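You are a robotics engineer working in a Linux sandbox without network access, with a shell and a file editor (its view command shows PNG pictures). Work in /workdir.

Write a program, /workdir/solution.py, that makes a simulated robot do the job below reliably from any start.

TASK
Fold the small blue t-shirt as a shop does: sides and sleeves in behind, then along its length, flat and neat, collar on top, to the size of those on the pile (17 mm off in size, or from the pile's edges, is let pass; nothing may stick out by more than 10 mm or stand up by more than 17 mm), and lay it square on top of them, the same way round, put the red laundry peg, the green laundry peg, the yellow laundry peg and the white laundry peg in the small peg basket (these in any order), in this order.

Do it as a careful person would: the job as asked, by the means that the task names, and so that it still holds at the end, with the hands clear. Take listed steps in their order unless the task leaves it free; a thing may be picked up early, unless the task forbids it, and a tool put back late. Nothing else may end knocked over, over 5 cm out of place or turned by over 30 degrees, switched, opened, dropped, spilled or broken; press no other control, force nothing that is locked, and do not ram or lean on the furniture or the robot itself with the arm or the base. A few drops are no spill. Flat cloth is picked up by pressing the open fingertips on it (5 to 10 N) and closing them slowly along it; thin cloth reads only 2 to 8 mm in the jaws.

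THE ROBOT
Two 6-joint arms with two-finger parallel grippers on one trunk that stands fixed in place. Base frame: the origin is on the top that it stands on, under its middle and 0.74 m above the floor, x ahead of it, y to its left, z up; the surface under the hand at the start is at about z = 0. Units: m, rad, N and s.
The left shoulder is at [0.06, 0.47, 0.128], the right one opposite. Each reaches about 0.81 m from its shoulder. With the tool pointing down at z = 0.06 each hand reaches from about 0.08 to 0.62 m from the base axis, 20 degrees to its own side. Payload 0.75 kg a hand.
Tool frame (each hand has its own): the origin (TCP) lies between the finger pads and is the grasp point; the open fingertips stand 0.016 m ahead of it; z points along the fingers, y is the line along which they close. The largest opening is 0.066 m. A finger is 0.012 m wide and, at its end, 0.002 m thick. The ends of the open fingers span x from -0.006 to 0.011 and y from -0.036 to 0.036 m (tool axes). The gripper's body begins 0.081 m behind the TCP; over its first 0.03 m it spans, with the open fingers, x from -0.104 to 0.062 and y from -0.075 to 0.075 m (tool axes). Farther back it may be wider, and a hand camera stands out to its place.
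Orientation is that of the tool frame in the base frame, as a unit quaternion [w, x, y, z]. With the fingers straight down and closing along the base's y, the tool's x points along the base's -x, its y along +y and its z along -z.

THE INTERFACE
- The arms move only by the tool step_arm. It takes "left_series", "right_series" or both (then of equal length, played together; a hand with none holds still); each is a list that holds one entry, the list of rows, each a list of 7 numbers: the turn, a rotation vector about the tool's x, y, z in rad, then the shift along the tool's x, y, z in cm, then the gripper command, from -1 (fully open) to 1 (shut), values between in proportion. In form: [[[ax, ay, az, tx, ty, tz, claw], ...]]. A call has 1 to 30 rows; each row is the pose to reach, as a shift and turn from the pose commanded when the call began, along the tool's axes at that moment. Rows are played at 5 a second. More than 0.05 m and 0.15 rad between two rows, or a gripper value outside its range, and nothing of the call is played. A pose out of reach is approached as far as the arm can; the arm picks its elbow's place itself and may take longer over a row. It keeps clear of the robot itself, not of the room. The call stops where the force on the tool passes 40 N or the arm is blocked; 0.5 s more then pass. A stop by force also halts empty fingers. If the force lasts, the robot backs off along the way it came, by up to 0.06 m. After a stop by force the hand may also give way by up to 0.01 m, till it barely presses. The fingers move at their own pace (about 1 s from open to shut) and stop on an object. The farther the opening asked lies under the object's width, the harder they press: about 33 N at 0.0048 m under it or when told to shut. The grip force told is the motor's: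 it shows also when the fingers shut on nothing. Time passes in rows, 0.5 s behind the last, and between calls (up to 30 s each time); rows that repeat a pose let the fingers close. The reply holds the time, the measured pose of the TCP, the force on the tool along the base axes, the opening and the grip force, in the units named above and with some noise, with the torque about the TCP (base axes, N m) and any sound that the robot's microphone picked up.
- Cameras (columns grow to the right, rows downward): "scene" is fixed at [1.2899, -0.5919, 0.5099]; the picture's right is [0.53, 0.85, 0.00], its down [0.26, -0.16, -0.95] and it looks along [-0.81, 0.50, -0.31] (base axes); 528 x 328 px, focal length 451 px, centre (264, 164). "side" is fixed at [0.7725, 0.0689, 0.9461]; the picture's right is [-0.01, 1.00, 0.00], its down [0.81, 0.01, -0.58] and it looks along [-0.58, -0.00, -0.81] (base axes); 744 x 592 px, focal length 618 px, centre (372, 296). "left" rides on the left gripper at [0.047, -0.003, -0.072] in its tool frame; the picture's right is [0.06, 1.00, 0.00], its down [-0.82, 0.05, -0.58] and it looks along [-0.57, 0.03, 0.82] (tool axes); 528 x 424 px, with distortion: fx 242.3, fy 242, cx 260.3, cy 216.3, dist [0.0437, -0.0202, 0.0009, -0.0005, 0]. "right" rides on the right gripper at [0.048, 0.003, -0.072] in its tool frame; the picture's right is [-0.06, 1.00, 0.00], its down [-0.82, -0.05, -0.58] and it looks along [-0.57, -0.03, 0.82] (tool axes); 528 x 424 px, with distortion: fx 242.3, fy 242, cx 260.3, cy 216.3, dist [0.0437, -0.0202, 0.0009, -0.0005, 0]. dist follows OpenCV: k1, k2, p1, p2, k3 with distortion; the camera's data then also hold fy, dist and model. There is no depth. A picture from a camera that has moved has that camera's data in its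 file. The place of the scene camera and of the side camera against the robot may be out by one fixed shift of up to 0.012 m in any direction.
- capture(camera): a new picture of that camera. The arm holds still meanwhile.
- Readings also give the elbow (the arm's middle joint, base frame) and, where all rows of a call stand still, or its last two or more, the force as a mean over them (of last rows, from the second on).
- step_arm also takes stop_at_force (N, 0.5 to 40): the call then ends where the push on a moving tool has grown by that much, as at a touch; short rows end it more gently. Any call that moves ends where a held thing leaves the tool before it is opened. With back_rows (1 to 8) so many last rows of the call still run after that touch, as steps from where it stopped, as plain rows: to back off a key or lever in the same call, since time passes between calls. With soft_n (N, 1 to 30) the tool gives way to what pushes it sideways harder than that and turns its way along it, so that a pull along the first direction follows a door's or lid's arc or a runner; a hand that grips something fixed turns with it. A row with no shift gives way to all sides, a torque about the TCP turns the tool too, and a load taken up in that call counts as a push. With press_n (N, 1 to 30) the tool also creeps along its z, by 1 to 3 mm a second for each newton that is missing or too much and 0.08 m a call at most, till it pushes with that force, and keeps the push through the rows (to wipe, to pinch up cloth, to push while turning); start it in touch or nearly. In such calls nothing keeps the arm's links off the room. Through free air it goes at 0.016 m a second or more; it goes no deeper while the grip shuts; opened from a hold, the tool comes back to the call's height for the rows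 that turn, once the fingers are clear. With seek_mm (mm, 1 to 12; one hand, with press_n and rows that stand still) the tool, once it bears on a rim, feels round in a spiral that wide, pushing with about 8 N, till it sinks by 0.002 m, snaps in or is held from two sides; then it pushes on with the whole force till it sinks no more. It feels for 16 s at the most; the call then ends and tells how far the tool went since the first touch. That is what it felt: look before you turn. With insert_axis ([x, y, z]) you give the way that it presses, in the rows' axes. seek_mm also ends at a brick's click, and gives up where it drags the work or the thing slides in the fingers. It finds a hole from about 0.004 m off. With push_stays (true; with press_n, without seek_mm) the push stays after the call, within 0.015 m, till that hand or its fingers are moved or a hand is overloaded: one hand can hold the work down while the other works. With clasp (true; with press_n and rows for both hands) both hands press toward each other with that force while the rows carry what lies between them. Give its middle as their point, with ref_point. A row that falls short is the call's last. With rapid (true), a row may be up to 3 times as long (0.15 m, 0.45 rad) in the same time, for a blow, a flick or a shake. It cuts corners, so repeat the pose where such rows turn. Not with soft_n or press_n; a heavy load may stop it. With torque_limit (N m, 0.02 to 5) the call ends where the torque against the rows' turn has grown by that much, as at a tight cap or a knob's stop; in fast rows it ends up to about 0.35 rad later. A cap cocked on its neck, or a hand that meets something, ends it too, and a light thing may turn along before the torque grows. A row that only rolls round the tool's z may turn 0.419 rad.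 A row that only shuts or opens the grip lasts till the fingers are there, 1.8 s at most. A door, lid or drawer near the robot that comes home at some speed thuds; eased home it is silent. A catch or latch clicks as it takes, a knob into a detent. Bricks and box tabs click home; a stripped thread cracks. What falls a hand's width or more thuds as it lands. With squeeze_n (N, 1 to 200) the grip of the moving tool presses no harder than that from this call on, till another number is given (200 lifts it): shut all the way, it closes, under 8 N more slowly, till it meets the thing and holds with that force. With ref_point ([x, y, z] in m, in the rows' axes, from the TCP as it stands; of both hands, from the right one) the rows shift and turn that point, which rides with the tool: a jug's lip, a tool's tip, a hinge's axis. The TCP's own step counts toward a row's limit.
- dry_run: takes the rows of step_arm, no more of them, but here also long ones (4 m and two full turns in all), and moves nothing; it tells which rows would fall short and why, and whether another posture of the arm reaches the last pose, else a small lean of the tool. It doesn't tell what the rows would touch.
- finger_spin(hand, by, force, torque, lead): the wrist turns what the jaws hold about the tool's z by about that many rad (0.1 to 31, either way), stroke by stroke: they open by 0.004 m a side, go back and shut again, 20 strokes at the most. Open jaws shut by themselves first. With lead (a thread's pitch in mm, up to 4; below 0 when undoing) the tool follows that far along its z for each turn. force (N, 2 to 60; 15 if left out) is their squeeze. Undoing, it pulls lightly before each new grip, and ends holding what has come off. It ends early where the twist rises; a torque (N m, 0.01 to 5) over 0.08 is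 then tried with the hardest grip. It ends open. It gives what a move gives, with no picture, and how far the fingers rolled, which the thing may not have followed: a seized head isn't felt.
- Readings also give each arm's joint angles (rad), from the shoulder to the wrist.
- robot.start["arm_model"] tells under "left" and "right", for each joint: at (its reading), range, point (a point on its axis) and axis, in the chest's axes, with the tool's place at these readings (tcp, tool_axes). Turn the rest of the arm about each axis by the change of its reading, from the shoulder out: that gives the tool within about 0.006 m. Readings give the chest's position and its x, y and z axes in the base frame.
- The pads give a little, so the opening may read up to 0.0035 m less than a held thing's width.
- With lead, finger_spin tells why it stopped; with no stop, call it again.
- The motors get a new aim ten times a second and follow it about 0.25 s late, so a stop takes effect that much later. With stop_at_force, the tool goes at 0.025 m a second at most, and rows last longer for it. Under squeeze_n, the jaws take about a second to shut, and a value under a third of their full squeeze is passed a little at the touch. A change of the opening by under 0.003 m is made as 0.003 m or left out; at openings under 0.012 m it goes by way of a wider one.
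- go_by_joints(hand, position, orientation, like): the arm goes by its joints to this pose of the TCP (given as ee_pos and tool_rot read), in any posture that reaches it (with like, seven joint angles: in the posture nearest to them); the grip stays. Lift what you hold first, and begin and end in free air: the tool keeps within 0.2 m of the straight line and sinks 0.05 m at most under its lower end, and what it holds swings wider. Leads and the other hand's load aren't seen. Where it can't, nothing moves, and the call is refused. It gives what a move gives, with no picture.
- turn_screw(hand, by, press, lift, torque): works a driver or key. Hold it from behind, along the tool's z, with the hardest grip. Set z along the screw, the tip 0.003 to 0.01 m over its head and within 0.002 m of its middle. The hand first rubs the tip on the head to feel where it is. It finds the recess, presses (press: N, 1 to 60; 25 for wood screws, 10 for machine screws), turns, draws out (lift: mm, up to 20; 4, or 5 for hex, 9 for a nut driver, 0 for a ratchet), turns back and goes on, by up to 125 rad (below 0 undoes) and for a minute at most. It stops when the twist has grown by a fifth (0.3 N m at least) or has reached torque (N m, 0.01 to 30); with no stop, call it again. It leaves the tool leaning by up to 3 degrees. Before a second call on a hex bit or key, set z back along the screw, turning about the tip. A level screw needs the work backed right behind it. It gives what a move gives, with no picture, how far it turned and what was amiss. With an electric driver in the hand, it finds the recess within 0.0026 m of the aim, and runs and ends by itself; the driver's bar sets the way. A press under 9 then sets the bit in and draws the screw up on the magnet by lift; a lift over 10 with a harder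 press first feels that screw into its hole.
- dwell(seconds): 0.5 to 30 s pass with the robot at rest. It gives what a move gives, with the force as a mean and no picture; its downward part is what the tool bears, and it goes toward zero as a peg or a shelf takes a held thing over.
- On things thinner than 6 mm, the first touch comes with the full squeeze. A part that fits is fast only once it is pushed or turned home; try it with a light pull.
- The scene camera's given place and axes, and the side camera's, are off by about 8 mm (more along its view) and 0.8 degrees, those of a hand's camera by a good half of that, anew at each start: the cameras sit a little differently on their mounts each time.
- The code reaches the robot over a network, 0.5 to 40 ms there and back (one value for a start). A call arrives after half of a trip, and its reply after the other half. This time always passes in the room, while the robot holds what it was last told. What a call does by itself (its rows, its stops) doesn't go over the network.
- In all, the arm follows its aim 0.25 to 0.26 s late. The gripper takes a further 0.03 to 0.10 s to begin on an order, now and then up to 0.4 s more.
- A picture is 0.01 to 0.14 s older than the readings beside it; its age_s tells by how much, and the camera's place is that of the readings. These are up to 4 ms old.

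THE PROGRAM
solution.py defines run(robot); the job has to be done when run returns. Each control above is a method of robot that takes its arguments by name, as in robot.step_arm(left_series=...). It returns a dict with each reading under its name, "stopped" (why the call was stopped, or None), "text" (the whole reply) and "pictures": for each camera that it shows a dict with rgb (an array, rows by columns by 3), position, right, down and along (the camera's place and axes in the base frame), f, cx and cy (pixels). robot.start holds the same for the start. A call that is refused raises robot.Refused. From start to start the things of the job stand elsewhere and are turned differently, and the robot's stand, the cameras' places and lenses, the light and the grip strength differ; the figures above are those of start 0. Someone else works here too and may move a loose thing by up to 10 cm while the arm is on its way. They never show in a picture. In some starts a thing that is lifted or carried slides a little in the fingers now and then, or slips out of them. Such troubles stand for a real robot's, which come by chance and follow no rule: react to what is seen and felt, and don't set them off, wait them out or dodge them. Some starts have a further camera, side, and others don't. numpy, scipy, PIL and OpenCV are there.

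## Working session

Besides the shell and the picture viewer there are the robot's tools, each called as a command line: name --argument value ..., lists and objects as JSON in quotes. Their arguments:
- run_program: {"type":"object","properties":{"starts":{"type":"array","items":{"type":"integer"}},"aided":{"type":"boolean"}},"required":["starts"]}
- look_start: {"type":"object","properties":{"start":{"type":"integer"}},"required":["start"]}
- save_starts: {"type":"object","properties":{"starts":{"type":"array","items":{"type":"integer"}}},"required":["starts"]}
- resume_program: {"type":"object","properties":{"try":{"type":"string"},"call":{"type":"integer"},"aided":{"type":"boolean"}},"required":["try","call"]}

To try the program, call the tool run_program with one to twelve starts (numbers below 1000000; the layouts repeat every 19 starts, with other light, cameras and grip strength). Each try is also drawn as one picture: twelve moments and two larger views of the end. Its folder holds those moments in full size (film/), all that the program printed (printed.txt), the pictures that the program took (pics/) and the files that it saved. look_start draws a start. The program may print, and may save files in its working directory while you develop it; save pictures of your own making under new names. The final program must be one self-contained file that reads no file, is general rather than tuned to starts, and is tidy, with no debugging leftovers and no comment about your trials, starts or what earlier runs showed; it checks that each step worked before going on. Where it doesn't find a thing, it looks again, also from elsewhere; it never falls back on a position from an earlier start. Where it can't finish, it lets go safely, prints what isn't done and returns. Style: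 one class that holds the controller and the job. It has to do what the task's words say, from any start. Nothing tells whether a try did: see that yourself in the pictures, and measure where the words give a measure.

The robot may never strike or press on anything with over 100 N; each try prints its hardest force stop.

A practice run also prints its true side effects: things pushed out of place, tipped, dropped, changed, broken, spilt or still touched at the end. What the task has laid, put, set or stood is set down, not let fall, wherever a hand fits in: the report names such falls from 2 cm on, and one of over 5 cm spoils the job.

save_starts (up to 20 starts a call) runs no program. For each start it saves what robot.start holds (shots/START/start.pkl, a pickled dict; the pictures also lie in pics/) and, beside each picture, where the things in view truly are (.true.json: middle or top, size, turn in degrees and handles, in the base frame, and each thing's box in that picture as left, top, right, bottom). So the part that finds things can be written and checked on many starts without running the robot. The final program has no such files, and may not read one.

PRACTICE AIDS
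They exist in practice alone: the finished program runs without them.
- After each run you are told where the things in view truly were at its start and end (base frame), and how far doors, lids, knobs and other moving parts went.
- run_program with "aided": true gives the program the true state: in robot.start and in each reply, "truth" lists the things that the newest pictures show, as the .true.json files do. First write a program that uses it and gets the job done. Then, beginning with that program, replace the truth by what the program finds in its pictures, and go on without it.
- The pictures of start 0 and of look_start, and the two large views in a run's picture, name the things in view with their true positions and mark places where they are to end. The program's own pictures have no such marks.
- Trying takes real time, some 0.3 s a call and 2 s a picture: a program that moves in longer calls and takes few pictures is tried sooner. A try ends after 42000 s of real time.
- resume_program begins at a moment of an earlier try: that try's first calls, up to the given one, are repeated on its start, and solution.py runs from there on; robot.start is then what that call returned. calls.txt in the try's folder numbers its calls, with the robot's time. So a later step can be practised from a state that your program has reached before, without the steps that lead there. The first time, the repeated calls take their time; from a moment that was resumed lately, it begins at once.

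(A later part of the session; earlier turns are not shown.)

```bash
cd /workdir; cp runs/040_start174/solution.py solution.py; cat dev/parts/d_job.py | head -400
```

```text
    # ------------------------------------------------------ basket and pegs

    def locate_basket(self):
        """Look at the basket where it was last seen, and search for it if it is not there."""
        for search in (self.basket is None, True):
            if search:
                views = self.survey() + [self.peek(RIGHT, spot, 0.28) for spot in (np.array([0.2, -0.25]), BASKET_PARK)]
                self.stand_by(LEFT)
                self.basket = find_basket(mosaic(views, BASKET_TOP), self.table)
            if self.basket is not None:
                view = self.peek(RIGHT, self.basket, 0.24)
                middle = find_basket(mosaic([view], BASKET_TOP), near(self.basket, 0.03))
                if middle is not None:
                    self.basket = middle
                    return view
        raise Hitch("the basket is not in view")

    def move_basket(self, goal):
        """Carry the basket by its rim, just above the table and without turning it."""
        self.locate_basket()
        if goal is BASKET_PARK and self.basket_home is None:
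            self.basket_home = self.basket
        outward = direction(20)
        rot = tool(110, -20 * outward)
        grip, place = (at(middle + 0.078 * outward, 0.028) for middle in (self.basket, goal))
        self.travel({RIGHT: (grip + at(0.03 * outward, 0.1), rot, 0.045)}, hold=0)
        self.follow({RIGHT: (grip,)}, {RIGHT: (None, None, 0)}, speed=0.025, hold=1)
        self.check_grip(RIGHT)
        self.note_miss([RIGHT])
        lift, lane = 0.014 * UP, at(BASKET_LANE + 0.078 * outward, 0.028)
        way = [lane] if (grip[0] - lane[0]) * (place[0] - lane[0]) < 0 else []
        self.follow(*({RIGHT: (p + lift, rot)} for p in (grip, *way, place)), speed=0.03, trimmed=True)
        self.check_grip(RIGHT)
        self.follow({RIGHT: (place,), "rows": 2}, {RIGHT: (None, None, 0.04)},
                    {RIGHT: (place + at(0.02 * outward, 0.08),)}, trimmed=True)
        self.basket = goal
        self.locate_basket()
        if np.linalg.norm(self.basket - goal) > 0.025:
            raise Hitch("the basket is not where it should be")

    def return_basket(self):
        if self.basket_home is not None:
            self.move_basket(self.basket_home)

    def locate_pegs(self, colours):
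        """The pegs' places and headings, from more viewpoints until all are found."""
        views, pegs = self.survey(), {}
        self.stand_by(LEFT)
        for spot in (None, (0.35, -0.3), (0.3, -0.05), (0.1, -0.2), (0.38, -0.47)):
            if spot:
                views = [self.peek(RIGHT, np.array(spot), 0.28)]
            picture = mosaic(views, PEG_TOP)
            pile = grown(is_yellow(picture) & (MAP_Y > 0.15), 0.02)
            shirt = ndimage.binary_fill_holes(grown(grown(is_blue(picture), -0.014), 0.014))
            region = self.table & (MAP_Y < 0.25) & ~near((0, 0), 0.07) & ~pile & ~shirt
            for colour in colours:
                pegs[colour] = pegs.get(colour) or find_peg(picture, colour, region)
            if all(pegs.values()):
                return pegs
        raise Hitch("not all pegs are in view")

    def pick_peg(self, colour, spot, angle):
        """Take a peg that was last seen at a spot; tells its heading in the fingers."""
        own = bearing(RIGHT, spot)
        view = self.peek(RIGHT, spot, 0.13, own + wrap(angle - own, 180))
        found = find_peg(mosaic([view], PEG_TOP), colour, near(spot, 0.06))
        if not found:
            raise Hitch(f"the {colour} peg is no longer there")
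        spot, angle = found
        p, rot = peg_pose(spot, angle)
        self.follow({RIGHT: (p + 0.03 * UP, rot, 0.036)}, hold=1)
        self.note_miss([RIGHT])
        self.follow({RIGHT: (p,), "speed": 0.015}, {RIGHT: (None, None, 0)},
                    {RIGHT: (p + 0.022 * UP,), "rows": 2}, trimmed=True)
        if not 0.006 < self.width(RIGHT) < 0.026:
            raise Hitch(f"the {colour} peg is not in the fingers")
        return angle

    def set_peg_down(self, held, spot, angle, floor, over):
        """Carry the held peg at the height `over` and lay it on a floor at a spot and heading."""
        p, rot = self.aim[RIGHT]
        place, turned = at(spot, p[2] - 0.02 + floor), turned_to(spot, rot, angle - held)
        self.follow({RIGHT: (at(p, over),)}, {RIGHT: (at(spot, over), turned)}, speed=0.04, hold=1)
        self.check_grip(RIGHT)
        self.note_miss([RIGHT])
        self.follow({RIGHT: (place,), "speed": 0.02}, {RIGHT: (None,)},
                    {RIGHT: (None, None, self.width(RIGHT) + 0.012)}, {RIGHT: (at(spot, 0.09),)}, trimmed=True)

    def clear_pegs(self):
        """Lay the pegs aside that lie where the shirt is to be spread."""
        for _ in range(3):
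            pegs = self.locate_pegs(PEG_COLOURS)
            in_the_way = [c for c in sorted(pegs, key=lambda c: pegs[c][0][1]) if bar(*pegs[c])[:, 1].max() > PEG_LIMIT]
            if not in_the_way:
                return
            for colour in in_the_way:
                place = free_place([bar(*peg) for c, peg in pegs.items() if c != colour], self.front)
                self.set_peg_down(self.pick_peg(colour, *pegs[colour]), *place, floor=0, over=0.028)
                pegs[colour] = place
        raise Hitch("pegs are still in the way")

    def pegs_outside(self):
        """The colours of the pegs that are not seen in the basket."""
        picture = mosaic([self.locate_basket()], PEG_TOP + BASKET_FLOOR)
        return [colour for colour in PEG_COLOURS if not find_peg(picture, colour, near(self.basket, 0.06), WICKER)]

    def stow_pegs(self):
        """Lay the pegs side by side in the basket."""
        for colour, peg in self.locate_pegs(self.pegs_outside()).items():
            spot = self.basket + (0.024 * (list(PEG_COLOURS).index(colour) - 1.5), 0)
            self.set_peg_down(self.pick_peg(colour, *peg), spot, 90, floor=BASKET_FLOOR, over=0.07)
            if colour in self.pegs_outside():
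                raise Hitch(f"the {colour} peg is not in the basket")

    def make_room(self):
        """Clear the middle of the table, where the shirt is spread."""
        self.attempt(self.locate_pile)
        self.middle_y = min(0, corners(self.pile, PILE_SIZE)[:, 1].min() - 0.25)
        self.attempt(self.move_basket, BASKET_PARK)
        self.attempt(self.clear_pegs)

    # ------------------------------------------------------------- the pile

    def locate_pile(self):
        """Find the pile's frame: its first axis runs from the collar to the fold."""
        spot, angle = (np.array([0.3, 0.45]), 0) if self.pile is None else (self.pile[2], heading(self.pile[0]))
        z, test = (PILE_TOP + 0.013, is_blue) if self.stacked else (PILE_EDGE, is_yellow)
        for aside in (0, 0, -0.2, 0.3):
            mask = silhouette(self.inspect(spot, z, [(0.03, 0), (-0.03, 0)]), z, test, near(spot, 0.3))
            if area(mask) < 0.005:
                spot = spot + (0, aside)
                continue
            middle = box_of(points_of(mask), angle)[0][2]
            if 0.03 < area(mask) < 0.06 and np.linalg.norm(middle - spot) < 0.045:
                self.pile = rectangle_of(points_of(mask), angle)[0]
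                return
            spot = middle
        raise Hitch("the pile is not in full view")

    def push_pile(self, goal, way, steer):
        """Slide the pile toward a goal with the open fingertips against its side. They are kept
        just clear of the table, as higher up they would shift the upper shirts alone."""
        frames, point = push_plan(self.pile, goal, way, steer)
        for aside in np.outer(0.018 * np.array([0, -1, 1, -2, 2, -3, 3]), rotated(way, 90)):
            options = [(h, pushing_poses(h, frames, point + aside, way, flip)) for h in HANDS for flip in (0, 180)]
            hand, poses = max(options, key=lambda option: len(option[1]))
            if len(poses) > 2:
                break
        else:
            raise Hitch("the pile's side is out of reach")
        (start, rot), floor = poses[0], 0.002
        waiting = {h: viewpoint(h, *STAND_BY) for h in HANDS}
        self.travel({**waiting, hand: (*risen(hand, start, rot), FULL_OPENING)}, hold=0)
        if start[0] < self.front - 0.03:
            self.touch_down({hand: poses[0]}, FULL_OPENING, 7)
            floor = min(self.pose(hand)[0][2] - start[2], 0.004)
        else:
            self.follow({hand: (start + 0.045 * UP, rot)}, {hand: (start + 0.016 * UP,)}, hold=1)
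            self.note_miss([hand])
        poses = [(p + (floor + PUSH_CLEARANCE) * UP, rot) for p, rot in poses]
        self.follow({hand: (poses[0][0] + 0.002 * UP,)}, trimmed=True)
        for share in (0.25, 0.5):
            self.follow({hand: (poses[0][0] + share * (poses[1][0] - poses[0][0]),), "rows": 2}, hold=1, trimmed=True)
            self.note_miss([hand])
        for pose, frame in zip(poses[1:], frames):
            if self.pose(hand)[0][2] > self.aim[hand][0][2] + PUSH_RISE:
                break
            self.follow({hand: pose}, speed=0.016, trimmed=True)
            self.note_miss([hand])
            self.pile = frame
        self.follow(self.moved([hand], at(-0.02 * way @ self.pile[:2], 0.004)), trimmed=True)
        self.follow({hand: risen(hand, *self.aim[hand])}, trimmed=True)

    def move_pile(self, goal, leeway, steer=0):
        """Push the pile till it is within `leeway` of a goal: along it, across it and in degrees."""
        for _ in range(12):
            miss = np.r_[local(goal, self.pile[2]), wrap(heading(self.pile[0]) - heading(goal[0]))]
            off = abs(miss) > leeway
            if not off.any():
                return
            axis = int(off[1] or not off[0])
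            self.push_pile(goal, -np.copysign(1, miss[axis]) * np.eye(2)[axis], axis * steer)
            self.locate_pile()
        raise Hitch("the pile does not come to its place")

    # ---------------------------------------------------- spreading the shirt

    def see_shirt(self, z=0.004):
        """Views of the shirt, and its silhouette at a height."""
        views = self.survey()
        mask = silhouette(views, z, is_blue, self.table & (MAP_X[:, None] > -0.1))
        if area(mask) < 0.01:
            views += [self.peek(h, np.array([0.25, 0.3 * SIDE[h]]), 0.3) for h in HANDS]
            mask = silhouette(views[2:], z, is_blue, self.table)
        if area(mask) < 0.01:
            raise Hitch("the shirt is not in view")
        return views, mask

    def grip_at(self, hand, spot, side, leeway, turn=0):
        """A grip for `pinch` that leaves the wrist room for a turn, or None where none fits."""
        fingers = spot + np.outer([-0.3, 1], 0.03 * side)
        on_pile = (abs(local(self.pile, fingers)) < PILE_SIZE / 2 + 0.015).all(1).any()
        if on_pile or fingers[:, 0].max() > self.front - 0.004:
            return None
        own = bearing(hand, spot)
        yaw = own + wrap(heading(side) + 90 - own + turn / 2, 180) - turn / 2
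        pose = level_pose(hand, spot, yaw, leeway) or level_pose(hand, spot, yaw + 180, leeway)
        return pose and (*pose, side)

    def hold_at(self, spots, sides, turn):
        """Grips for both hands at two spots that lie side by side along y after a turn, or None."""
        order = np.argsort([-rotated(spot, turn)[1] for spot in spots])
        grips = {h: self.grip_at(h, spots[i], sides[i], 55, turn) for h, i in zip(HANDS, order)}
        return grips if abs(turn) < 105 and all(grips.values()) else None

    def end_hold(self, points):
        """A hold at the two ends of cloth that lies drawn out: grips, span and shift, or None."""
        frame, size = box_of(points, 90)
        tips, sides = np.stack([tip_toward(points, way) for way in (frame[0], -frame[0])], 1)
        spots = tips - (BITE + self.deeper) * sides
        grips = size[0] > 0.38 and self.hold_at(spots, sides, wrap(90 - heading(spots[0] - spots[1])))
        return grips and (grips, min(np.linalg.norm(spots[0] - spots[1]) + 0.015, 0.465 - 2 * self.deeper), 0)

    def tips_hold(self, points):
        """A hold on cloth that has been laid out doubled, at the tip that it hung from and at a free one."""
        first = tip_toward(points, direction(-125))
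        for second in front_tips(points)[:6]:
            tips, sides = np.stack([first, second], 1)
            spots = tips - (BITE + self.deeper) * sides
            span = np.linalg.norm(spots[0] - spots[1])
            grips = span > 0.25 and self.hold_at(spots, sides, wrap(90 - heading(spots[1] - spots[0])))
            if grips:
                return grips, np.clip(span + 0.01, 0.28, 0.44), 0
        return None

    def corner_holds(self, frame, misses, points, face_up):
        """The holds at the hem or at a side whose corners lie free, best first:
        whether the shirt would end print down, the hold's kind, and the hold."""
        options, middle, bite = [], on(frame, SHIRT_LENGTH / 2, 0), BITE + self.deeper
        for marks, tips, sides in free_corners(frame, misses, points):
            spots, line = tips - bite * sides, unit(tips[0] - tips[1])
            span = np.linalg.norm(marks[0] - marks[1]) - bite * (sides[0] - sides[1]) @ line
            for turn in wrap(np.array([90, -90]) - heading(line)):
                grips, inward = self.hold_at(spots, sides, turn), rotated(middle - spots.mean(0), turn)
                if grips:
                    kind = "side" if marks[1, 0] else "hem"
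                    options.append(((inward[0] < 0) == face_up, kind, (grips, span, -inward[1]), abs(turn)))
        return [option[:3] for option in sorted(options, key=lambda option: (option[0], option[1], option[3]))]

    def fold_line_hold(self, frame, outs):
        """A hold on the fold line of one of these sides. Laid out by it, the shirt
        turns over, and that side comes to lie on what was its underside."""
        for out in sorted(outs, key=lambda v: -v[0]):
            spots, turn = on(frame, FOLD_GRIPS, np.zeros(2)) + np.outer(FOLD_LINES, out), -heading(out)
            grips = self.hold_at(spots, (0.5 * out, 0.5 * out), turn)
            if grips:
                grips = {h: (p, rot, np.zeros(2)) for h, (p, rot, _) in grips.items()}
                return grips, np.ptp(FOLD_GRIPS) + 0.004, -0.015 * rotated(frame[0], turn)[1]
        return None

    def lay_out(self, span, shift, end, top):
        """Lift the cloth by both grips, hang it beyond the table's front edge and draw it in over
        that edge, which smooths it. The grips end `span` apart at x = `end`, `shift` off the middle."""
        left, right = (self.aim[h][0][:2] for h in HANDS)
        start, angle, y = (left + right) / 2, 90 + wrap(heading(left - right) - 90), max(self.middle_y + shift, -0.085)
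        twist = {h: attitude(self.aim[h][1])[0] - angle for h in HANDS}

        def both(xy, z, lean=0, share=1):
            line = angle + share * (90 - angle)
            half = span / 2 * direction(line)
            return {h: easy_pose(h, at(xy + SIDE[h] * half, z), line + twist[h], (lean, 0)) for h in HANDS}

        hang, out = np.array([0.42, y]), np.array([self.front + 0.07, y])
        self.follow(*(both(start + f * (hang - start), z, 0, share)
                      for f, z, share in ((0.05, 0.12, 0.05), (0.3, 0.28, 0.4), (0.65, top - 0.03, 0.72), (1, top, 1))))
        self.check_grip(*HANDS)
        self.follow(both(out - (0.01, 0), top - 0.01), {**both(out, top - 0.03), "rows": 3},
                    both(out, 0.25), both(out, 0.10), both(out - (0.09, 0), 0.04, 20),
                    both((end + 0.045, y), 0.025, 28), both((end, y), 0.007, 33))
        self.check_grip(*HANDS)
        self.release(HANDS, np.array([-1.0, 0]))

    def hang_out(self, hand, grip):
        """Lift the cloth by one grip and lay it down at full length."""
        self.stand_by(LEFT if hand == RIGHT else RIGHT)
        self.pinch({hand: grip})
        top, end = np.array([0.19, 0.10]), (0.385, -0.315) if hand == RIGHT else (0.30, -0.15)
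        roll = wrap(attitude(grip[1])[0] - bearing(hand, grip[0]))
        way = [at(grip[0], 0.15), at((grip[0][:2] + top) / 2, 0.38), at(top, 0.51), at(top, 0.51),
               *(at(top + f * (end - top), z) for f, z in ((0.15, 0.44), (0.5, 0.24), (0.85, 0.05), (1, 0.012)))]
        self.follow(*({hand: easy_pose(hand, p, bearing(hand, p) + roll)} for p in way))
        self.check_grip(hand)
        self.release([hand], unit(end - top))

    def tip_hold(self, points, drawn_out):
        """A hand and its grip on one tip of the cloth, if possible on one that has not been held."""
        heaped = box_of(points, 90)[1][0] < 0.3
        tips = [] if heaped or drawn_out else front_tips(points)
        tips += [tip_toward(points, direction(turn + (-90 if heaped else 100))) for turn in (0, -30, 30, -60, 60, 180)]
        for hand in (RIGHT, LEFT):
            for tip, side in tips:
                grip = self.grip_at(hand, tip - (BITE + self.deeper) * side, side, 60)
                if grip:
                    return hand, grip
        raise Hitch("no tip of the cloth is within reach")

    def next_hold(self, mask, face_up, history):
        """The kind of hold that brings the shirt on from how it lies, and the hold; None if it has to be hung anew."""
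        points, options = points_of(mask), []
        if area(mask) > 0.075:
            frame, misses = fit_outline(mask, OUTLINE, BODY, self.front)
            flat = agreement(misses, BODY) > 0.84 and area(mask) > 0.128
            if flat or set(history[-2:]) - {"hem", "side"}:
                holds = self.corner_holds(frame, misses, points, face_up)
                options = [(kind, hold) for down, kind, hold in holds if not (flat and down)]
            if flat:
                fold = "fold", self.fold_line_hold(frame, (frame[1], -frame[1]))
                options.insert(0 if face_up else len(options), fold)
        if history[-1] == "tip":
            options.append(("ends", self.end_hold(points)))
        if history[-1] == "ends":
            options.append(("tips", self.tips_hold(points)))
        return next((option for option in options if option[1]), ("tip", None))

    def spread_shirt(self):
        """Work the shirt flat, till it lies print down with its first side folded in."""
        history = [None]
        for _ in range(MOST_MOVES):
            views, mask = self.see_shirt()
            face_up = len(print_on(views, mask, 0.004)) > 60
            frame = half_folded(mask, self.front) if history[-1] == "fold" else None
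            if frame is not None and not face_up:
                return
            hold = frame is not None and self.fold_line_hold(frame, [frame[1]])
            kind, hold = ("fold", hold) if hold else self.next_hold(mask, face_up, history)
            try:
                if kind == "tip":
                    self.hang_out(*self.tip_hold(points_of(mask), history[-1] == "tip"))
                elif kind == "fold":
                    self.pinch(hold[0], 0.052)
                    self.lay_out(*hold[1:], min(0.125, self.front - 0.355), 0.38)
                else:
                    self.pinch(hold[0])
                    self.lay_out(*hold[1:], 0.082, 0.39 if kind == "ends" else 0.46)
                history.append(kind)
            except Hitch as hitch:
                print(f"spread_shirt: {hitch}")
                self.let_go()
        raise Spoilt("the shirt does not come flat")

    # ------------------------------------------------------ folding the shirt

    def fold_second_side(self):
        """Carry the hem corner and the sleeve of the open side over the back."""
        mask = self.see_shirt()[1]
        points, frame = points_of(mask), half_folded(mask, self.front, 1.4)
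        if frame is None:
            raise Spoilt("the first side is not folded flat")
        self.collar, out, bite = frame[0], frame[1], BITE + self.deeper
        folded = np.array([edge_toward(points, on(frame, s, 0), -out) for s in np.linspace(0.04, 0.36, 9)])
        crease = np.polyfit(*local(frame, folded).T, 1) + (0, CREASE_GAP)
        hem = edge_toward(points, on(frame, 0.02, 0.13), -frame[0])
        sleeve = tip_toward(points[local(frame, points)[:, 0] > 0.28], out)[0]
        corner = edge_toward(points, hem + 0.016 * frame[0], out)
        spots = sorted([corner - bite * out, sleeve - bite * out], key=lambda xy: -xy[1])
        grips = {h: self.grip_at(h, spot, out, 20) for h, spot in zip(HANDS, spots)}
        if not all(grips.values()):
            raise Spoilt("the open side is out of reach")
        self.pinch(grips)

        def swung(angle, lean, rise=0.0, slack=0.0):
            step = {}
            for h, spot in zip(HANDS, spots):
                (s, t), (cos, sin) = local(frame, spot), direction(angle)
                radius = t - np.polyval(crease, s)
                p = at(spot + (radius * (cos - 1) + slack) * out, 0.008 + rise + 0.85 * radius * sin)
                step[h] = easy_pose(h, p, attitude(grips[h][1])[0], lean * out)
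            return step

        self.follow(swung(30, 0, slack=-0.005), swung(60, 5, slack=-0.005), swung(90, 12), swung(120, 22),
                    swung(150, 32, 0.004, 0.005), swung(180, 38, 0.008, 0.008), speed=0.03, trimmed=True)
        self.check_grip(*HANDS)
        self.release(HANDS, -out)

    def see_strip(self):
        """The frame of the shirt with both sides folded in."""
        points = points_of(self.see_shirt(0.008)[1])
        frame, size = box_of(points, heading(self.collar))
        if not (0.39 < size[0] < 0.46 and 0.163 < size[1] < 0.207):
            raise Spoilt("the sides are not folded in neatly")
        frame = midline(points, frame, np.linspace(-0.18, 0.16, 15))
        self.collar = frame[0]
        hem = [edge_toward(points, on(frame, 0, t), -frame[0]) @ frame[0] for t in (-0.06, -0.04, 0.04, 0.06)]
        frame[2] += (np.median(hem) - frame[2] @ frame[0]) * frame[0]
        return frame

    def turn_strip(self):
        """Press on both ends of the half-folded shirt and slide it round till its hem lies at the mast."""
        goal = np.array([np.clip(self.front - 0.455, 0.054, 0.075), 0])
        for _ in range(4):
```

```bash
cd /workdir; sed -n 400,660p dev/parts/d_job.py
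```

```text
        for _ in range(4):
            frame = self.see_strip()
            turn = -heading(frame[0])
            if abs(turn) < 6 and (abs(frame[2] - goal) < (0.012, 0.018)).all():
                return frame
            spots = on(frame, TURN_GRIPS, np.zeros(2))
            hands = (RIGHT, LEFT) if frame[0][1] > 0 else (LEFT, RIGHT)
            grips = {h: self.grip_at(h, spot, 0.4 * frame[1], 40, turn) for h, spot in zip(hands, spots)}
            if not all(grips.values()):
                raise Spoilt("the folded shirt is out of reach")
            self.touch_down({h: grip[:2] for h, grip in grips.items()}, 0.024, 6)
            start, end = spots.mean(0), goal + (np.mean(TURN_GRIPS), 0)
            steps = []
            for f in np.linspace(0.1, 1, 10):
                bulge = 0.02 * np.sin(np.pi * f) * abs(turn) / 90
                middle = start + (end - start) * (min(1, 1.6 * f), f * f) + (bulge, 0)
                steps.append({h: easy_pose(h, at(middle + rotated(spot - start, f * turn), self.aim[h][0][2]),
                                           attitude(grips[h][1])[0] + f * turn) for h, spot in zip(hands, spots)})
            self.collar = direction(heading(frame[0]) + turn / 2)
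            self.follow(*steps, speed=0.02, trimmed=True, press_n=4)
            self.collar = direction(0)
            self.follow(self.moved(HANDS, 0.09 * UP), trimmed=True)
            for h in HANDS:
                self.resync(h)
        raise Hitch("the shirt does not lie straight")

    def see_middle(self, spot, across):
        """The point midway between the cloth's sides next to a spot; each hand sees the side that is under it."""
        sides = []
        for h in HANDS:
            cloth = largest(is_blue(top_view(self.look(h), 0.005)[0]) & near(spot, 0.14))
            sides.append(edge_toward(points_of(cloth), spot, SIDE[h] * across, 0.008))
        return np.mean(sides, 0) if abs(np.linalg.norm(sides[0] - sides[1]) - CREASE_GAP) < 0.04 else spot

    def fold_length(self):
        """Draw the shirt away from the mast by its shoulders, and carry these over onto the hem.
        The hem swings aside meanwhile, so the last of the way is aimed at where it is seen."""
        frame = self.attempt(self.turn_strip)

        def both(s, z, lean=0, t=SHOULDER_GRIP[1]):
            tip, step = Rot.from_rotvec(-lean * at(frame[1], 0), degrees=True), {}
            for h in HANDS:
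                inward = -SIDE[h] * frame[1]
                step[h] = eased(h, at(on(frame, s, t * SIDE[h]), z), tip * tool(heading(inward), 28 * inward))
            return step

        def arc(part):
            return [both(pulled + f * (end - pulled), z, share * last) for f, z, share in part]

        held = min(SHOULDER_GRIP[0], self.front - 0.03 - frame[2][0])
        self.travel(both(0.33, 0.2, t=0.13), hold=0)
        self.pinch({h: (p, rot, np.zeros(2)) for h, (p, rot) in both(held, 0).items()}, 0.036)
        pulled = held + np.clip(self.front - 0.368, 0.098, 0.116) - frame[2][0]
        end = pulled - 2 * held + 2 * (SHIRT_LENGTH - PILE_SIZE[0]) - LENGTH_SLACK
        last = np.interp(on(frame, end, 0)[0], (0.09, 0.11, 0.16), (18, 25, 38))
        self.follow({**both(pulled, 0.035, 8), "speed": 0.025}, *arc(FOLD_ARC[:-2]), speed=0.03, hold=1, trimmed=True)
        self.check_grip(*HANDS)
        swing = local(frame, self.see_middle(on(frame, pulled - held + 0.016, 0), frame[1]))[1]
        angle = heading(frame[0]) - 2 * np.degrees(swing / held)
        frame = frame_of(on(frame, end, swing) - end * direction(angle), angle)
        self.follow(*arc(FOLD_ARC[-2:]), speed=0.03, trimmed=True)
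        self.check_grip(*HANDS)
        self.follow(self.moved(HANDS, 0.002 * UP, 0.022), {**both(end - 0.022, 0.05, last, 0.08), "rows": 2},
                    both(end - 0.022, 0.12, last, 0.12), both(0.16, 0.22, 10, 0.2), trimmed=True)
        self.collar = -frame[0]

    def see_packet(self, spot, floor=0.0):
        """Look closely at the folded shirt, which lies at the height `floor`."""
        views = self.inspect(spot, floor + 0.02)
        mask = silhouette(views, floor + 0.015, is_blue, near(spot, 0.22))
        if area(mask) < 0.02:
            raise Spoilt("the folded shirt is not where it was laid")
        packet = measure_packet(views, mask, floor, heading(-self.collar))
        if (abs(packet.size - PILE_SIZE) > 0.025).any():
            raise Spoilt("the folded shirt is not of the pile's size")
        self.collar = -packet.frame[0]
        return packet

    def press_on(self, p, angle, force):
        """Press on a point with the fingertips of the nearer hand, one behind the other along an angle."""
        hand, other = HANDS if p[1] > -0.02 else HANDS[::-1]
        self.stand_by(other)
        self.touch_down({hand: easy_pose(hand, p, angle - 90 * SIDE[hand])}, 0.024, force)
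        return hand

    def flatten(self, packet, floor):
        """Press down what stands up on the folded shirt; tells whether there was anything."""
        heights, limit = packet.heights.copy(), min(np.nanmedian(packet.heights) + 0.011, floor + 0.034)
        for _ in range(3):
            if np.nanmax(heights) > limit:
                bump = points_of(largest(heights > np.nanmax(heights) - 0.002)).mean(0)
                hand = self.press_on(at(bump, floor + 0.012), heading(packet.frame[0]), 8)
                self.follow({hand: (None,)}, hold=2, trimmed=True)
                self.follow(self.moved([hand], 0.07 * UP), trimmed=True)
                heights[near(bump, 0.035)] = np.nan
        return np.nanmax(packet.heights) > limit

    def line_up(self, packet, floor):
        """Stroke the upper half over to where the lower half shows beside it; tells whether it did show."""
        ledge, side = max((packet.ledges[h], SIDE[h]) for h in HANDS)
        if ledge < NEAT_LEDGE:
            return False
        spot = on(packet.frame, 0.06 - packet.size[0] / 2, side * (packet.size[1] / 2 - ledge - 0.028))
        hand = self.press_on(at(spot, floor + 0.012), heading(packet.frame[0]), 5)
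        stroke = at(min(ledge + 0.003, 0.025) * side * packet.frame[1], 0)
        self.follow(self.moved([hand], stroke), speed=0.005, hold=1, trimmed=True, press_n=3)
        self.follow(self.moved([hand], 0.09 * UP), trimmed=True)
        self.resync(hand)
        return True

    def smooth(self, spot, floor):
        """Put right what can be on the folded shirt, and tell how it lies then.
        Its halves are lined up only on the pile, as on the bare table they slide together."""
        packet = self.see_packet(spot, floor)
        for mend in (self.line_up, self.flatten) if floor else (self.flatten,):
            for _ in range(3):
                if not mend(packet, floor):
                    break
                packet = self.see_packet(packet.frame[2], floor)
        return packet

    # ----------------------------------------------------- stacking the shirt

    def fetch_pile(self, packet):
        """Push the pile round in front of the folded shirt, where both hands reach it."""
        self.locate_pile()
        if self.pile_home is None:
            self.pile_home = self.pile
        nearest = on(packet.frame, packet.size[0] / 2, 0)[0] + PILE_SIZE[0] / 2 + 0.02
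        x = np.clip(self.front - 0.075, nearest, nearest + 0.01)
        if self.pile[2][1] > 0.1:
            self.move_pile(frame_of((x + 0.004, 0.235), 0), (0.016, 0.03, 12))
        self.move_pile(frame_of((x, packet.frame[2][1]), 0), (0.03, 0.014, 6), steer=5)

    def return_pile(self):
        """Push the pile back to where it stood, but clear of the arm's foot.
        It comes in from the front, as no hand gets behind it there."""
        if self.pile_home is None:
            return
        middle, angle = self.pile_home[2], heading(self.pile_home[0])
        foot = SHOULDER[LEFT][:2]
        room = np.linalg.norm(np.maximum(abs(local(self.pile_home, foot)) - PILE_SIZE / 2, 0)) - FOOT_RADIUS
        home = frame_of(middle + np.clip(0.025 - room, 0, 0.015) * unit(middle - foot), angle)
        self.locate_pile()
        if self.pile[2][1] < 0.15:
            self.move_pile(frame_of((self.pile[2][0] - 0.03, 0.18), 0), (0.15, 0.035, 10), steer=18)
            self.move_pile(frame_of((self.pile[2][0], 0.26), 0), (0.15, 0.03, 10))
        lane = np.clip(middle[0] + 0.03, 0.345, 0.365)
        for y in (max(middle[1] - 0.05, 0.44), 0.28, 0.44):
            if self.pile[2][0] > 0.385:
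                self.move_pile(frame_of((lane, y), 0), (0.15, 0.03, 12), steer=25)
        if self.pile[2][1] < middle[1] - 0.12:
            self.move_pile(frame_of((lane, middle[1] - 0.07), 0), (0.15, 0.03, 12), steer=15)
        self.move_pile(frame_of(on(home, 0.015, 0), angle), (0.15, 0.012, 20))
        self.move_pile(home, (0.016, 0.016, 12))

    def lay_on_pile(self, spot):
        """Scoop up both sides of the folded shirt near its fold, and draw it up onto the pile.
        The inner fingers pin the layers while the outer ones sweep in under them."""
        packet = self.see_packet(spot)
        start, bite, felt = packet.frame, SCOOP + self.deeper / 2, {}

        def jaws(frame, opening, z, shut=False):
            lean = min(SCOOP_LEAN, np.degrees(np.arcsin(min(SCOOP_PIN / opening, 1)))) if z < 0.01 else SCOOP_LEAN
            (wide, high), step = opening / 2 * direction(lean), {}
            for h, (s, t) in packet.holds.items():
                p = at(on(frame, s, t + SIDE[h] * (wide - bite)), z + high + felt.get(h, 0))
                step[h] = (p, tool(heading(frame[0]), -lean * SIDE[h] * frame[1]), 0 if shut else opening)
            return step

        def set_down(frame, floor):
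            z = floor + 0.012
            self.follow({**jaws(frame, 0.008, z, True), "rows": 3}, jaws(frame, 0.016, z),
                        {**jaws(frame, 0.064, z), "rows": 5, "ramp": True}, trimmed=True)
            self.follow({h: (self.aim[h][0] + at(0.02 * SIDE[h] * frame[1], 0.09),) for h in HANDS}, trimmed=True)

        self.touch_down({h: pose[:2] for h, pose in jaws(start, 0.05, 0).items()}, 0.05, 8)
        felt = {h: self.aim[h][0][2] - pose[0][2] for h, pose in jaws(start, 0.05, 0).items()}
        self.follow(*({**jaws(start, opening, 0), "rows": 2, "ramp": True} for opening in (0.038, 0.028, 0.02, 0.014)),
                    jaws(start, 0.008, 0.001, True), {**jaws(start, 0.008, 0.02, True), "rows": 2}, trimmed=True)
        felt = {}
        if min(map(self.width, HANDS)) < ALL_LAYERS and self.deeper < 2 * DEEPER:
            self.deeper += DEEPER
            set_down(start, 0)
            raise Hitch("the fingers do not hold all layers")
        self.check_grip(*HANDS)
        goal = frame_of(on(self.pile, DRAG_LAG, 0), heading(self.pile[0]) - DRAG_SKEW)
        shares, heights = zip(*DRAG_ARC)
        way = steady_turn(start, goal[2] - start[2], wrap(heading(goal[0]) - heading(start[0])), shares)
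        self.follow(*(jaws(frame, 0.008, z, True) for frame, z in zip(way, heights)), speed=0.018, hold=1, trimmed=True)
        self.check_grip(*HANDS)
        self.note_miss(HANDS)
        set_down(goal, PILE_TOP)
        self.collar, self.stacked = -goal[0], True

    def clear_pile(self):
        """Take off the pile what lies on it of the shirt."""
        self.stacked = False
        points = points_of(self.see_shirt(PILE_TOP)[1])
        above = points[(abs(local(self.pile, points)) < PILE_SIZE / 2 - 0.025).all(1)]
        if len(above):
            spot = above[np.argmin(np.linalg.norm(above - above.mean(0), axis=1))]
            self.hang_out(RIGHT, (*easy_pose(RIGHT, at(spot, PILE_TOP + 0.004)), np.zeros(2)))

    def make_neat(self, spot, pile=None):
        """Smooth the folded shirt, on the table or on the pile, and check it."""
        packet = self.attempt(self.smooth, spot, 0 if pile is None else PILE_TOP)
        faults = faults_of(packet, pile)
        if faults:
            raise Spoilt(faults)
        return packet

    # --------------------------------------------------------------- the job

    def fold_and_stack(self):
        """One round, from however the shirt lies till it lies neatly on the pile."""
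        if self.pile_home is not None and self.pile[2][1] < self.pile_home[2][1] - 0.04:
            self.attempt(self.clear_pile)
            self.attempt(self.return_pile)
        self.spread_shirt()
        self.attempt(self.fold_second_side)
        self.attempt(self.fold_length)
        packet = self.make_neat(np.array([0.18, 0]))
        self.attempt(self.fetch_pile, packet)
        self.attempt(self.lay_on_pile, packet.frame[2])
        self.make_neat(self.pile[2], self.pile)

    def put_shirt_away(self):
        self.make_room()
        self.attempt(self.fold_and_stack, tries=MOST_ROUNDS, afresh=True)

    def do_job(self):
        """Do the steps in their order, and tell of those that could not be done."""
        try:
            self.attempt(self.calibrate)
        except Hitch:
            print("Not done: the shirt is not folded, and the pegs are not in the basket.")
            return
        steps = [("the shirt does not lie neatly folded on the pile", self.put_shirt_away, 1),
                 ("the pile is not back in its place", self.return_pile, 4),
                 ("the basket is not back in its place", self.return_basket, 4),
                 ("not all pegs are in the basket", self.stow_pegs, 6)]
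        for failure, step, tries in steps:
            try:
                self.attempt(step, tries=tries)
            except Hitch:
                print(f"Not done: {failure}.")
        with suppress(Hitch):
            self.travel({h: viewpoint(h, *STAND_BY) for h in HANDS})


def run(robot):
    ShirtFolder(robot).do_job()
```

```bash
cd /workdir; cat dev/parts/c_ctl.py
```

```text
class ShirtFolder:
    """Drives the two arms and does the job with them."""

    def __init__(self, robot):
        self.robot = robot
        self.reading = dict(robot.start)
        self.errors = {h: np.zeros(12) for h in HANDS}
        self.friction = {h: FRICTION for h in HANDS}
        self.sag = {h: SAG for h in HANDS}
        self.opening = {h: self.width(h) for h in HANDS}
        self.sent, self.aim, self.trim, self.joints, self.slack = {}, {}, {}, {}, {}
        self.gains, self.clear, self.deeper = {}, {}, 0
        self.front = self.table = self.middle_y = self.collar = None
        self.pile = self.pile_home = self.basket = self.basket_home = None
        self.stacked = False
        for hand in HANDS:
            self.resync(hand)

    # ------------------------------------------------------------- readings

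    def call(self, name, **arguments):
        try:
            reply = getattr(self.robot, name)(**arguments)
        except self.robot.Refused as refusal:
            raise Hitch(f"{name} was refused ({refusal})") from refusal
        self.reading.update(reply)
        return reply

    def read_pose(self, hand):
        w, x, y, z = self.reading[hand + "_tool_rot"]
        rot = Rot.from_quat([x, y, z, w])
        return self.reading[hand + "_ee_pos"] + FINGERTIP * rot.apply(UP), rot

    def pose(self, hand):
        """Where the fingertips truly are, as far as the calibration tells."""
        return offset_pose(hand, *self.read_pose(hand), self.errors[hand][:6])

    def width(self, hand):
        return self.reading[hand + "_gripper_width"]

    def load(self, hand):
        return self.reading[hand + "_ft_force"][2]

    def holds(self, hand):
        return self.opening[hand] == 0 and self.width(hand) > 0.00025

    def check_grip(self, *hands):
        if not all(self.holds(h) for h in hands):
            raise Hitch("the fingers are empty")

    def resync(self, hand):
        """Command the pose that the hand has, so that later rows start from a known one."""
        self.sent[hand], self.aim[hand] = self.read_pose(hand), self.pose(hand)
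        self.joints[hand] = joints_of(hand, *self.aim[hand])[0]
        self.trim[hand], self.slack[hand] = np.zeros(6), np.zeros(6)
        with suppress(Hitch):
            p, rot, joints = (list(self.reading[f"{hand}_{key}"]) for key in ("ee_pos", "tool_rot", "joint angles"))
            self.call("go_by_joints", hand=hand, position=p, orientation=rot, like=joints)

    # --------------------------------------------------------------- motion

    def follow(self, *steps, speed=0.036, hold=0, trimmed=False, **options):
        """Play steps, each {hand: (position, rotation, opening)}; what is None or left out stays.
        A step may also give its own "speed", its least number of "rows", and "ramp" for fingers
        that move along with it. With `trimmed`, the misses noted by `note_miss` are made up for."""
        hands = [h for h in HANDS if any(h in step for step in steps)]
        scale = 3 if options.get("rapid") else 1
        rows = [{h: (*self.aim[h], self.opening[h]) for h in hands}]
        for step in steps:
            rows += rows_to(rows[-1], step, step.get("speed", speed), 0.11 * scale)
        for h in hands:
            self.trim[h] *= trimmed
            self.aim[h] = rows[-1][h][:2]
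        commands = [{h: self.sent[h] for h in hands}]
        for row in rows[1:] + rows[-1:] * hold:
            commands += split(commands[-1], {h: (*self.command_for(h, *row[h][:2]), row[h][2]) for h in hands}, scale)
        del commands[0]
        while commands:
            far = [any((self.sent[h][1].inv() * row[h][1]).magnitude() > 2.6 for h in hands) for row in commands[:30]]
            count = (far + [True]).index(True)
            self.send(commands[:count], options)
            del commands[:count]

    def send(self, commands, options):
        """Play commanded poses in one call; a stop or a large shortfall is a hitch."""
        series = {h: [] for h in commands[0]}
        for row in commands:
            for h, (to, turned, opening) in row.items():
                p, rot = self.sent[h]
                shift = rot.inv().apply(to - FINGERTIP * turned.apply(UP) - p) + FINGERTIP * UP
                series[h].append([*(rot.inv() * turned).as_rotvec().tolist(), *(100 * shift).tolist(), claw(opening)])
        reply = self.call("step_arm", **{h + "_series": [rows] for h, rows in series.items()}, **options)
        for h, (to, turned, opening) in commands[-1].items():
            self.sent[h], self.opening[h] = (to, turned), opening
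        if reply["stopped"] or "out of reach" in reply["text"]:
            short = max(np.linalg.norm(self.sent[h][0] - self.read_pose(h)[0]) for h in series)
            aims = dict(self.aim)
            for h in series:
                self.resync(h)
            if reply["stopped"] or short > 0.03:
                self.opening.update({h: 0 if self.reading[h + "_gripper_force"] > 5 else self.width(h) for h in series})
                raise Hitch(f"the move ended early ({reply['stopped'] or 'out of reach'})")
            self.aim = aims

    def command_for(self, hand, p, rot):
        """The command that brings the hand to a pose despite joint offsets, sag and friction."""
        p, rot = p + self.trim[hand][:3], Rot.from_rotvec(self.trim[hand][3:]) * rot
        q, limit = joints_of(hand, p, rot)[0], self.friction[hand]
        self.slack[hand] = np.clip(self.slack[hand] + 3 * (q - self.joints[hand]), -limit, limit)
        self.joints[hand] = q
        return offset_pose(hand, p, rot, self.slack[hand] + self.sag[hand] - self.errors[hand][:6])

    def note_miss(self, hands):
        """Note by how much each hand has missed its aim, for the trimmed moves that follow."""
        for h in hands:
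            (p, rot), (now, turned) = self.aim[h], self.pose(h)
            miss = np.r_[p - now, (rot * turned.inv()).as_rotvec()]
            self.trim[h] = np.clip(self.trim[h] + miss, *np.outer([-1, 1], [0.02] * 3 + [0.05] * 3))

    def moved(self, hands, shift, opening=None):
        """A step that shifts hands from where they are aimed."""
        return {h: (self.aim[h][0] + shift, None, opening) for h in hands}

    def travel(self, goals, hold=1):
        """Take empty hands quickly through free air, rising first where they are low."""
        rises = {h: risen(h, *self.aim[h]) for h in goals if self.aim[h][0][2] < 0.085}
        self.follow(*([rises] if rises else []), goals, speed=0.07, hold=hold, rapid=True)

    def touch_down(self, poses, opening, force):
        """Set the open fingertips on the table at these poses, pressing with about this force. They
        come straight down, so that the joints' friction has settled when the free load is read."""
        high, low = ({h: (p + z * UP, rot) for h, (p, rot) in poses.items()} for z in (0.055, 0.026))
        self.travel({h: (*eased(h, p - rot.apply(0.04 * UP), rot), opening) for h, (p, rot) in high.items()}, hold=0)
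        self.follow(high, low, speed=0.025, hold=1)
        self.note_miss(poses)
        free = {h: self.load(h) for h in poses}
        self.follow(self.moved(poses, -0.026 * UP), speed=0.014, trimmed=True)
        for _ in range(3):
            lack = {h: force - (self.load(h) - free[h]) for h in poses}
            if max(lack.values()) < 0.4 * force:
                break
            sink = {h: np.clip(lack[h] / STIFFNESS, 0, 0.004) for h in poses}
            self.follow({h: (self.aim[h][0] - sink[h] * UP,) for h in poses}, trimmed=True)

    def pinch(self, grips, opening=0.034):
        """Pinch up the cloth at {hand: (position, rotation, side)}. With a side, the finger
        opposite it stays on the spot and the other sweeps the cloth's edge in from that side."""
        sweeps = {}
        for h, (_, rot, side) in grips.items():
            line = rot.apply([0, 1, 0])
            sweeps[h] = line * np.sign(line[:2] @ side) / 2
        self.touch_down({h: (p + sweeps[h] * opening, rot) for h, (p, rot, _) in grips.items()}, opening, 8)
        spots = {h: self.aim[h][0] - sweeps[h] * opening for h in grips}
        rows = 4 if any(map(np.any, sweeps.values())) else 1
        self.follow({**{h: (spots[h] + sweeps[h] * 0.013, None, 0.013) for h in grips}, "rows": rows, "ramp": True},
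                    {h: (spots[h] + sweeps[h] * 0.004, None, 0) for h in grips},
                    {**{h: (spots[h] + 0.004 * UP,) for h in grips}, "rows": 2},
                    {**{h: (at(spots[h], max(0.012, grips[h][0][2] + 0.005)),) for h in grips}, "rows": 2},
                    trimmed=True)
        self.deeper = 0 if all(map(self.holds, grips)) else min(self.deeper + DEEPER, 2 * DEEPER)
        self.check_grip(*grips)

    def release(self, hands, away):
        """Let go of cloth that trails from the fingers, and draw them back from it."""
        self.follow(self.moved(hands, 0.004 * UP, 0.018), {**self.moved(hands, at(0.022 * away, 0.024)), "rows": 2},
                    self.moved(hands, at(0.028 * away, 0.09)), trimmed=True)

    def let_go(self):
        """Bring what the hands hold back over the table, set it down and lift them clear."""
        full = [h for h in HANDS if self.holds(h)]
        if any(self.aim[h][0][0] > self.front - 0.03 for h in full):
            with suppress(Hitch):
                self.follow({h: easy_pose(h, np.clip(self.aim[h][0], (0, -1, 0.1), (0.2, 1, 0.2))) for h in full})
        high = [h for h in full if self.holds(h) and self.aim[h][0][2] > 0.02]
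        if high:
            with suppress(Hitch):
                lowered = {h: at(self.aim[h][0], min(self.aim[h][0][2], 0.1)) for h in high}
                self.follow({h: easy_pose(h, lowered[h], *attitude(self.aim[h][1])) for h in high})
                self.follow({h: (at(self.aim[h][0], 0.01),) for h in high}, speed=0.01, stop_at_force=15)
        with suppress(Hitch):
            wider = {h: max(self.opening[h], self.width(h) + 0.016) for h in HANDS}
            self.follow({h: (self.aim[h][0] + 0.003 * UP, None, wider[h]) for h in HANDS},
                        {h: (at(self.aim[h][0], max(self.aim[h][0][2], 0.1)),) for h in HANDS})

    def attempt(self, step, *arguments, tries=4, afresh=False):
        """Do a step, and again if it goes wrong or its pictures cannot be measured.
        Where it spoils the folding, that helps only if the step begins afresh."""
        for _ in range(tries):
            try:
                return step(*arguments)
            except (Hitch, ValueError, IndexError) as trouble:
                print(f"{step.__name__}: {trouble}")
                self.let_go()
                if isinstance(trouble, Spoilt) and not afresh:
                    raise
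        raise Hitch(f"{step.__name__} keeps going wrong")

    # -------------------------------------------------------------- looking

    def capture(self, hand):
        """A hand camera's picture, with the arm's joint angles and the camera's place on the hand."""
        picture = self.call("capture", camera=hand)["pictures"][hand]
        p, rot = self.read_pose(hand)
        axes = np.stack([picture[k] for k in ("right", "down", "along")], 1)
        view = {k: picture[k] for k in ("rgb", "f", "fy", "cx", "cy", "dist")}
        view.update(hand=hand, joints=joints_of(hand, p, rot)[0], lens=rot.inv().apply(picture["position"] - p),
                    mount=rot.inv().as_matrix() @ axes)
        return view

    def placed(self, view):
        """The view with its camera put where the calibration has it."""
        e = self.errors[view["hand"]]
        p, rot = pose_of(view["hand"], view["joints"] + e[:6])
        return dict(view, position=p + rot.apply(view["lens"] + e[6:9]), clear=self.clear[view["hand"]],
                    axes=(rot * Rot.from_rotvec(e[9:])).as_matrix() @ view["mount"])

    def look(self, hand):
        return balanced(self.placed(self.capture(hand)), self.gains[hand])

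    def survey(self):
        """Views of the table from both hands, high above it."""
        self.travel({h: viewpoint(h, *OVERLOOK) for h in HANDS}, hold=2)
        return [self.look(h) for h in HANDS]

    def peek(self, hand, spot, height, yaw=None):
        """A view of one spot from close above it."""
        yaw = bearing(hand, spot) if yaw is None else yaw
        p = at(spot - (0.3 * height - 0.02) * direction(yaw), height)
        self.travel({hand: (*easy_pose(hand, p, yaw), FULL_OPENING)}, hold=2)
        return self.look(hand)

    def inspect(self, spot, z, offsets=((0.06, 0), (0, 0.06), (-0.06, 0), (0, -0.06))):
        """Views of a spot from several places close above it."""
        self.stand_by(RIGHT)
        views = []
        for offset in offsets:
            self.travel({LEFT: viewing_pose(LEFT, at(spot + offset, z), 0.36)}, hold=2)
            views.append(self.look(LEFT))
        return views

    def stand_by(self, hand):
        self.travel({hand: viewpoint(hand, *STAND_BY)}, hold=0)

    def calibrate(self):
        """Find each arm's joint offsets, friction and camera mount from overlapping views of the table."""
        views, lags = [], {h: [] for h in HANDS}
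        self.travel({h: viewpoint(h, *STAND_BY) for h in HANDS})
        for stop in TOUR:
            self.follow({h: viewpoint(h, *stop) for h in HANDS}, hold=2)
            for h in HANDS:
                views.append(self.capture(h))
                lag = self.joints[h] - self.errors[h][:6] - views[-1]["joints"]
                lags[h].append((self.slack[h] / self.friction[h], lag))
        for h in HANDS:
            friction, sag = fit_lag(*np.array(lags[h]).transpose(1, 2, 0))
            self.friction[h], self.sag[h] = np.maximum(self.friction[h] + friction, 0.3 * FRICTION), self.sag[h] + sag
            self.clear[h] = clear_of_fingers([v for v in views if v["hand"] == h])
            self.gains[h] = colour_cast([self.placed(v) for v in views if v["hand"] == h])
        views = [balanced(self.placed(v), self.gains[v["hand"]]) for v in views]
        errors = np.zeros(24)
        for gate, scales in ((0.11, (40, 20, 10, 5, 3, 2, 2)), (0.04, (3, 2, 1.5, 1, 1, 1))):
            pairs, rays = match_views([self.placed(v) for v in views], gate)
            if len(pairs) < 200:
                raise Hitch("the hand cameras show too little of the table")
            errors, misfit = fit_arms(views, pairs, rays, errors, scales)
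            self.errors = dict(zip(HANDS, errors.reshape(2, 12)))
        if misfit > 2:
            raise Hitch("the views do not agree")
        self.aim = {h: self.pose(h) for h in HANDS}
        self.front = front_edge(mosaic([self.placed(v) for v in views], 0))
        self.table = (MAP_X[:, None] < self.front + 0.03) & (MAP_Y > -0.56)
```

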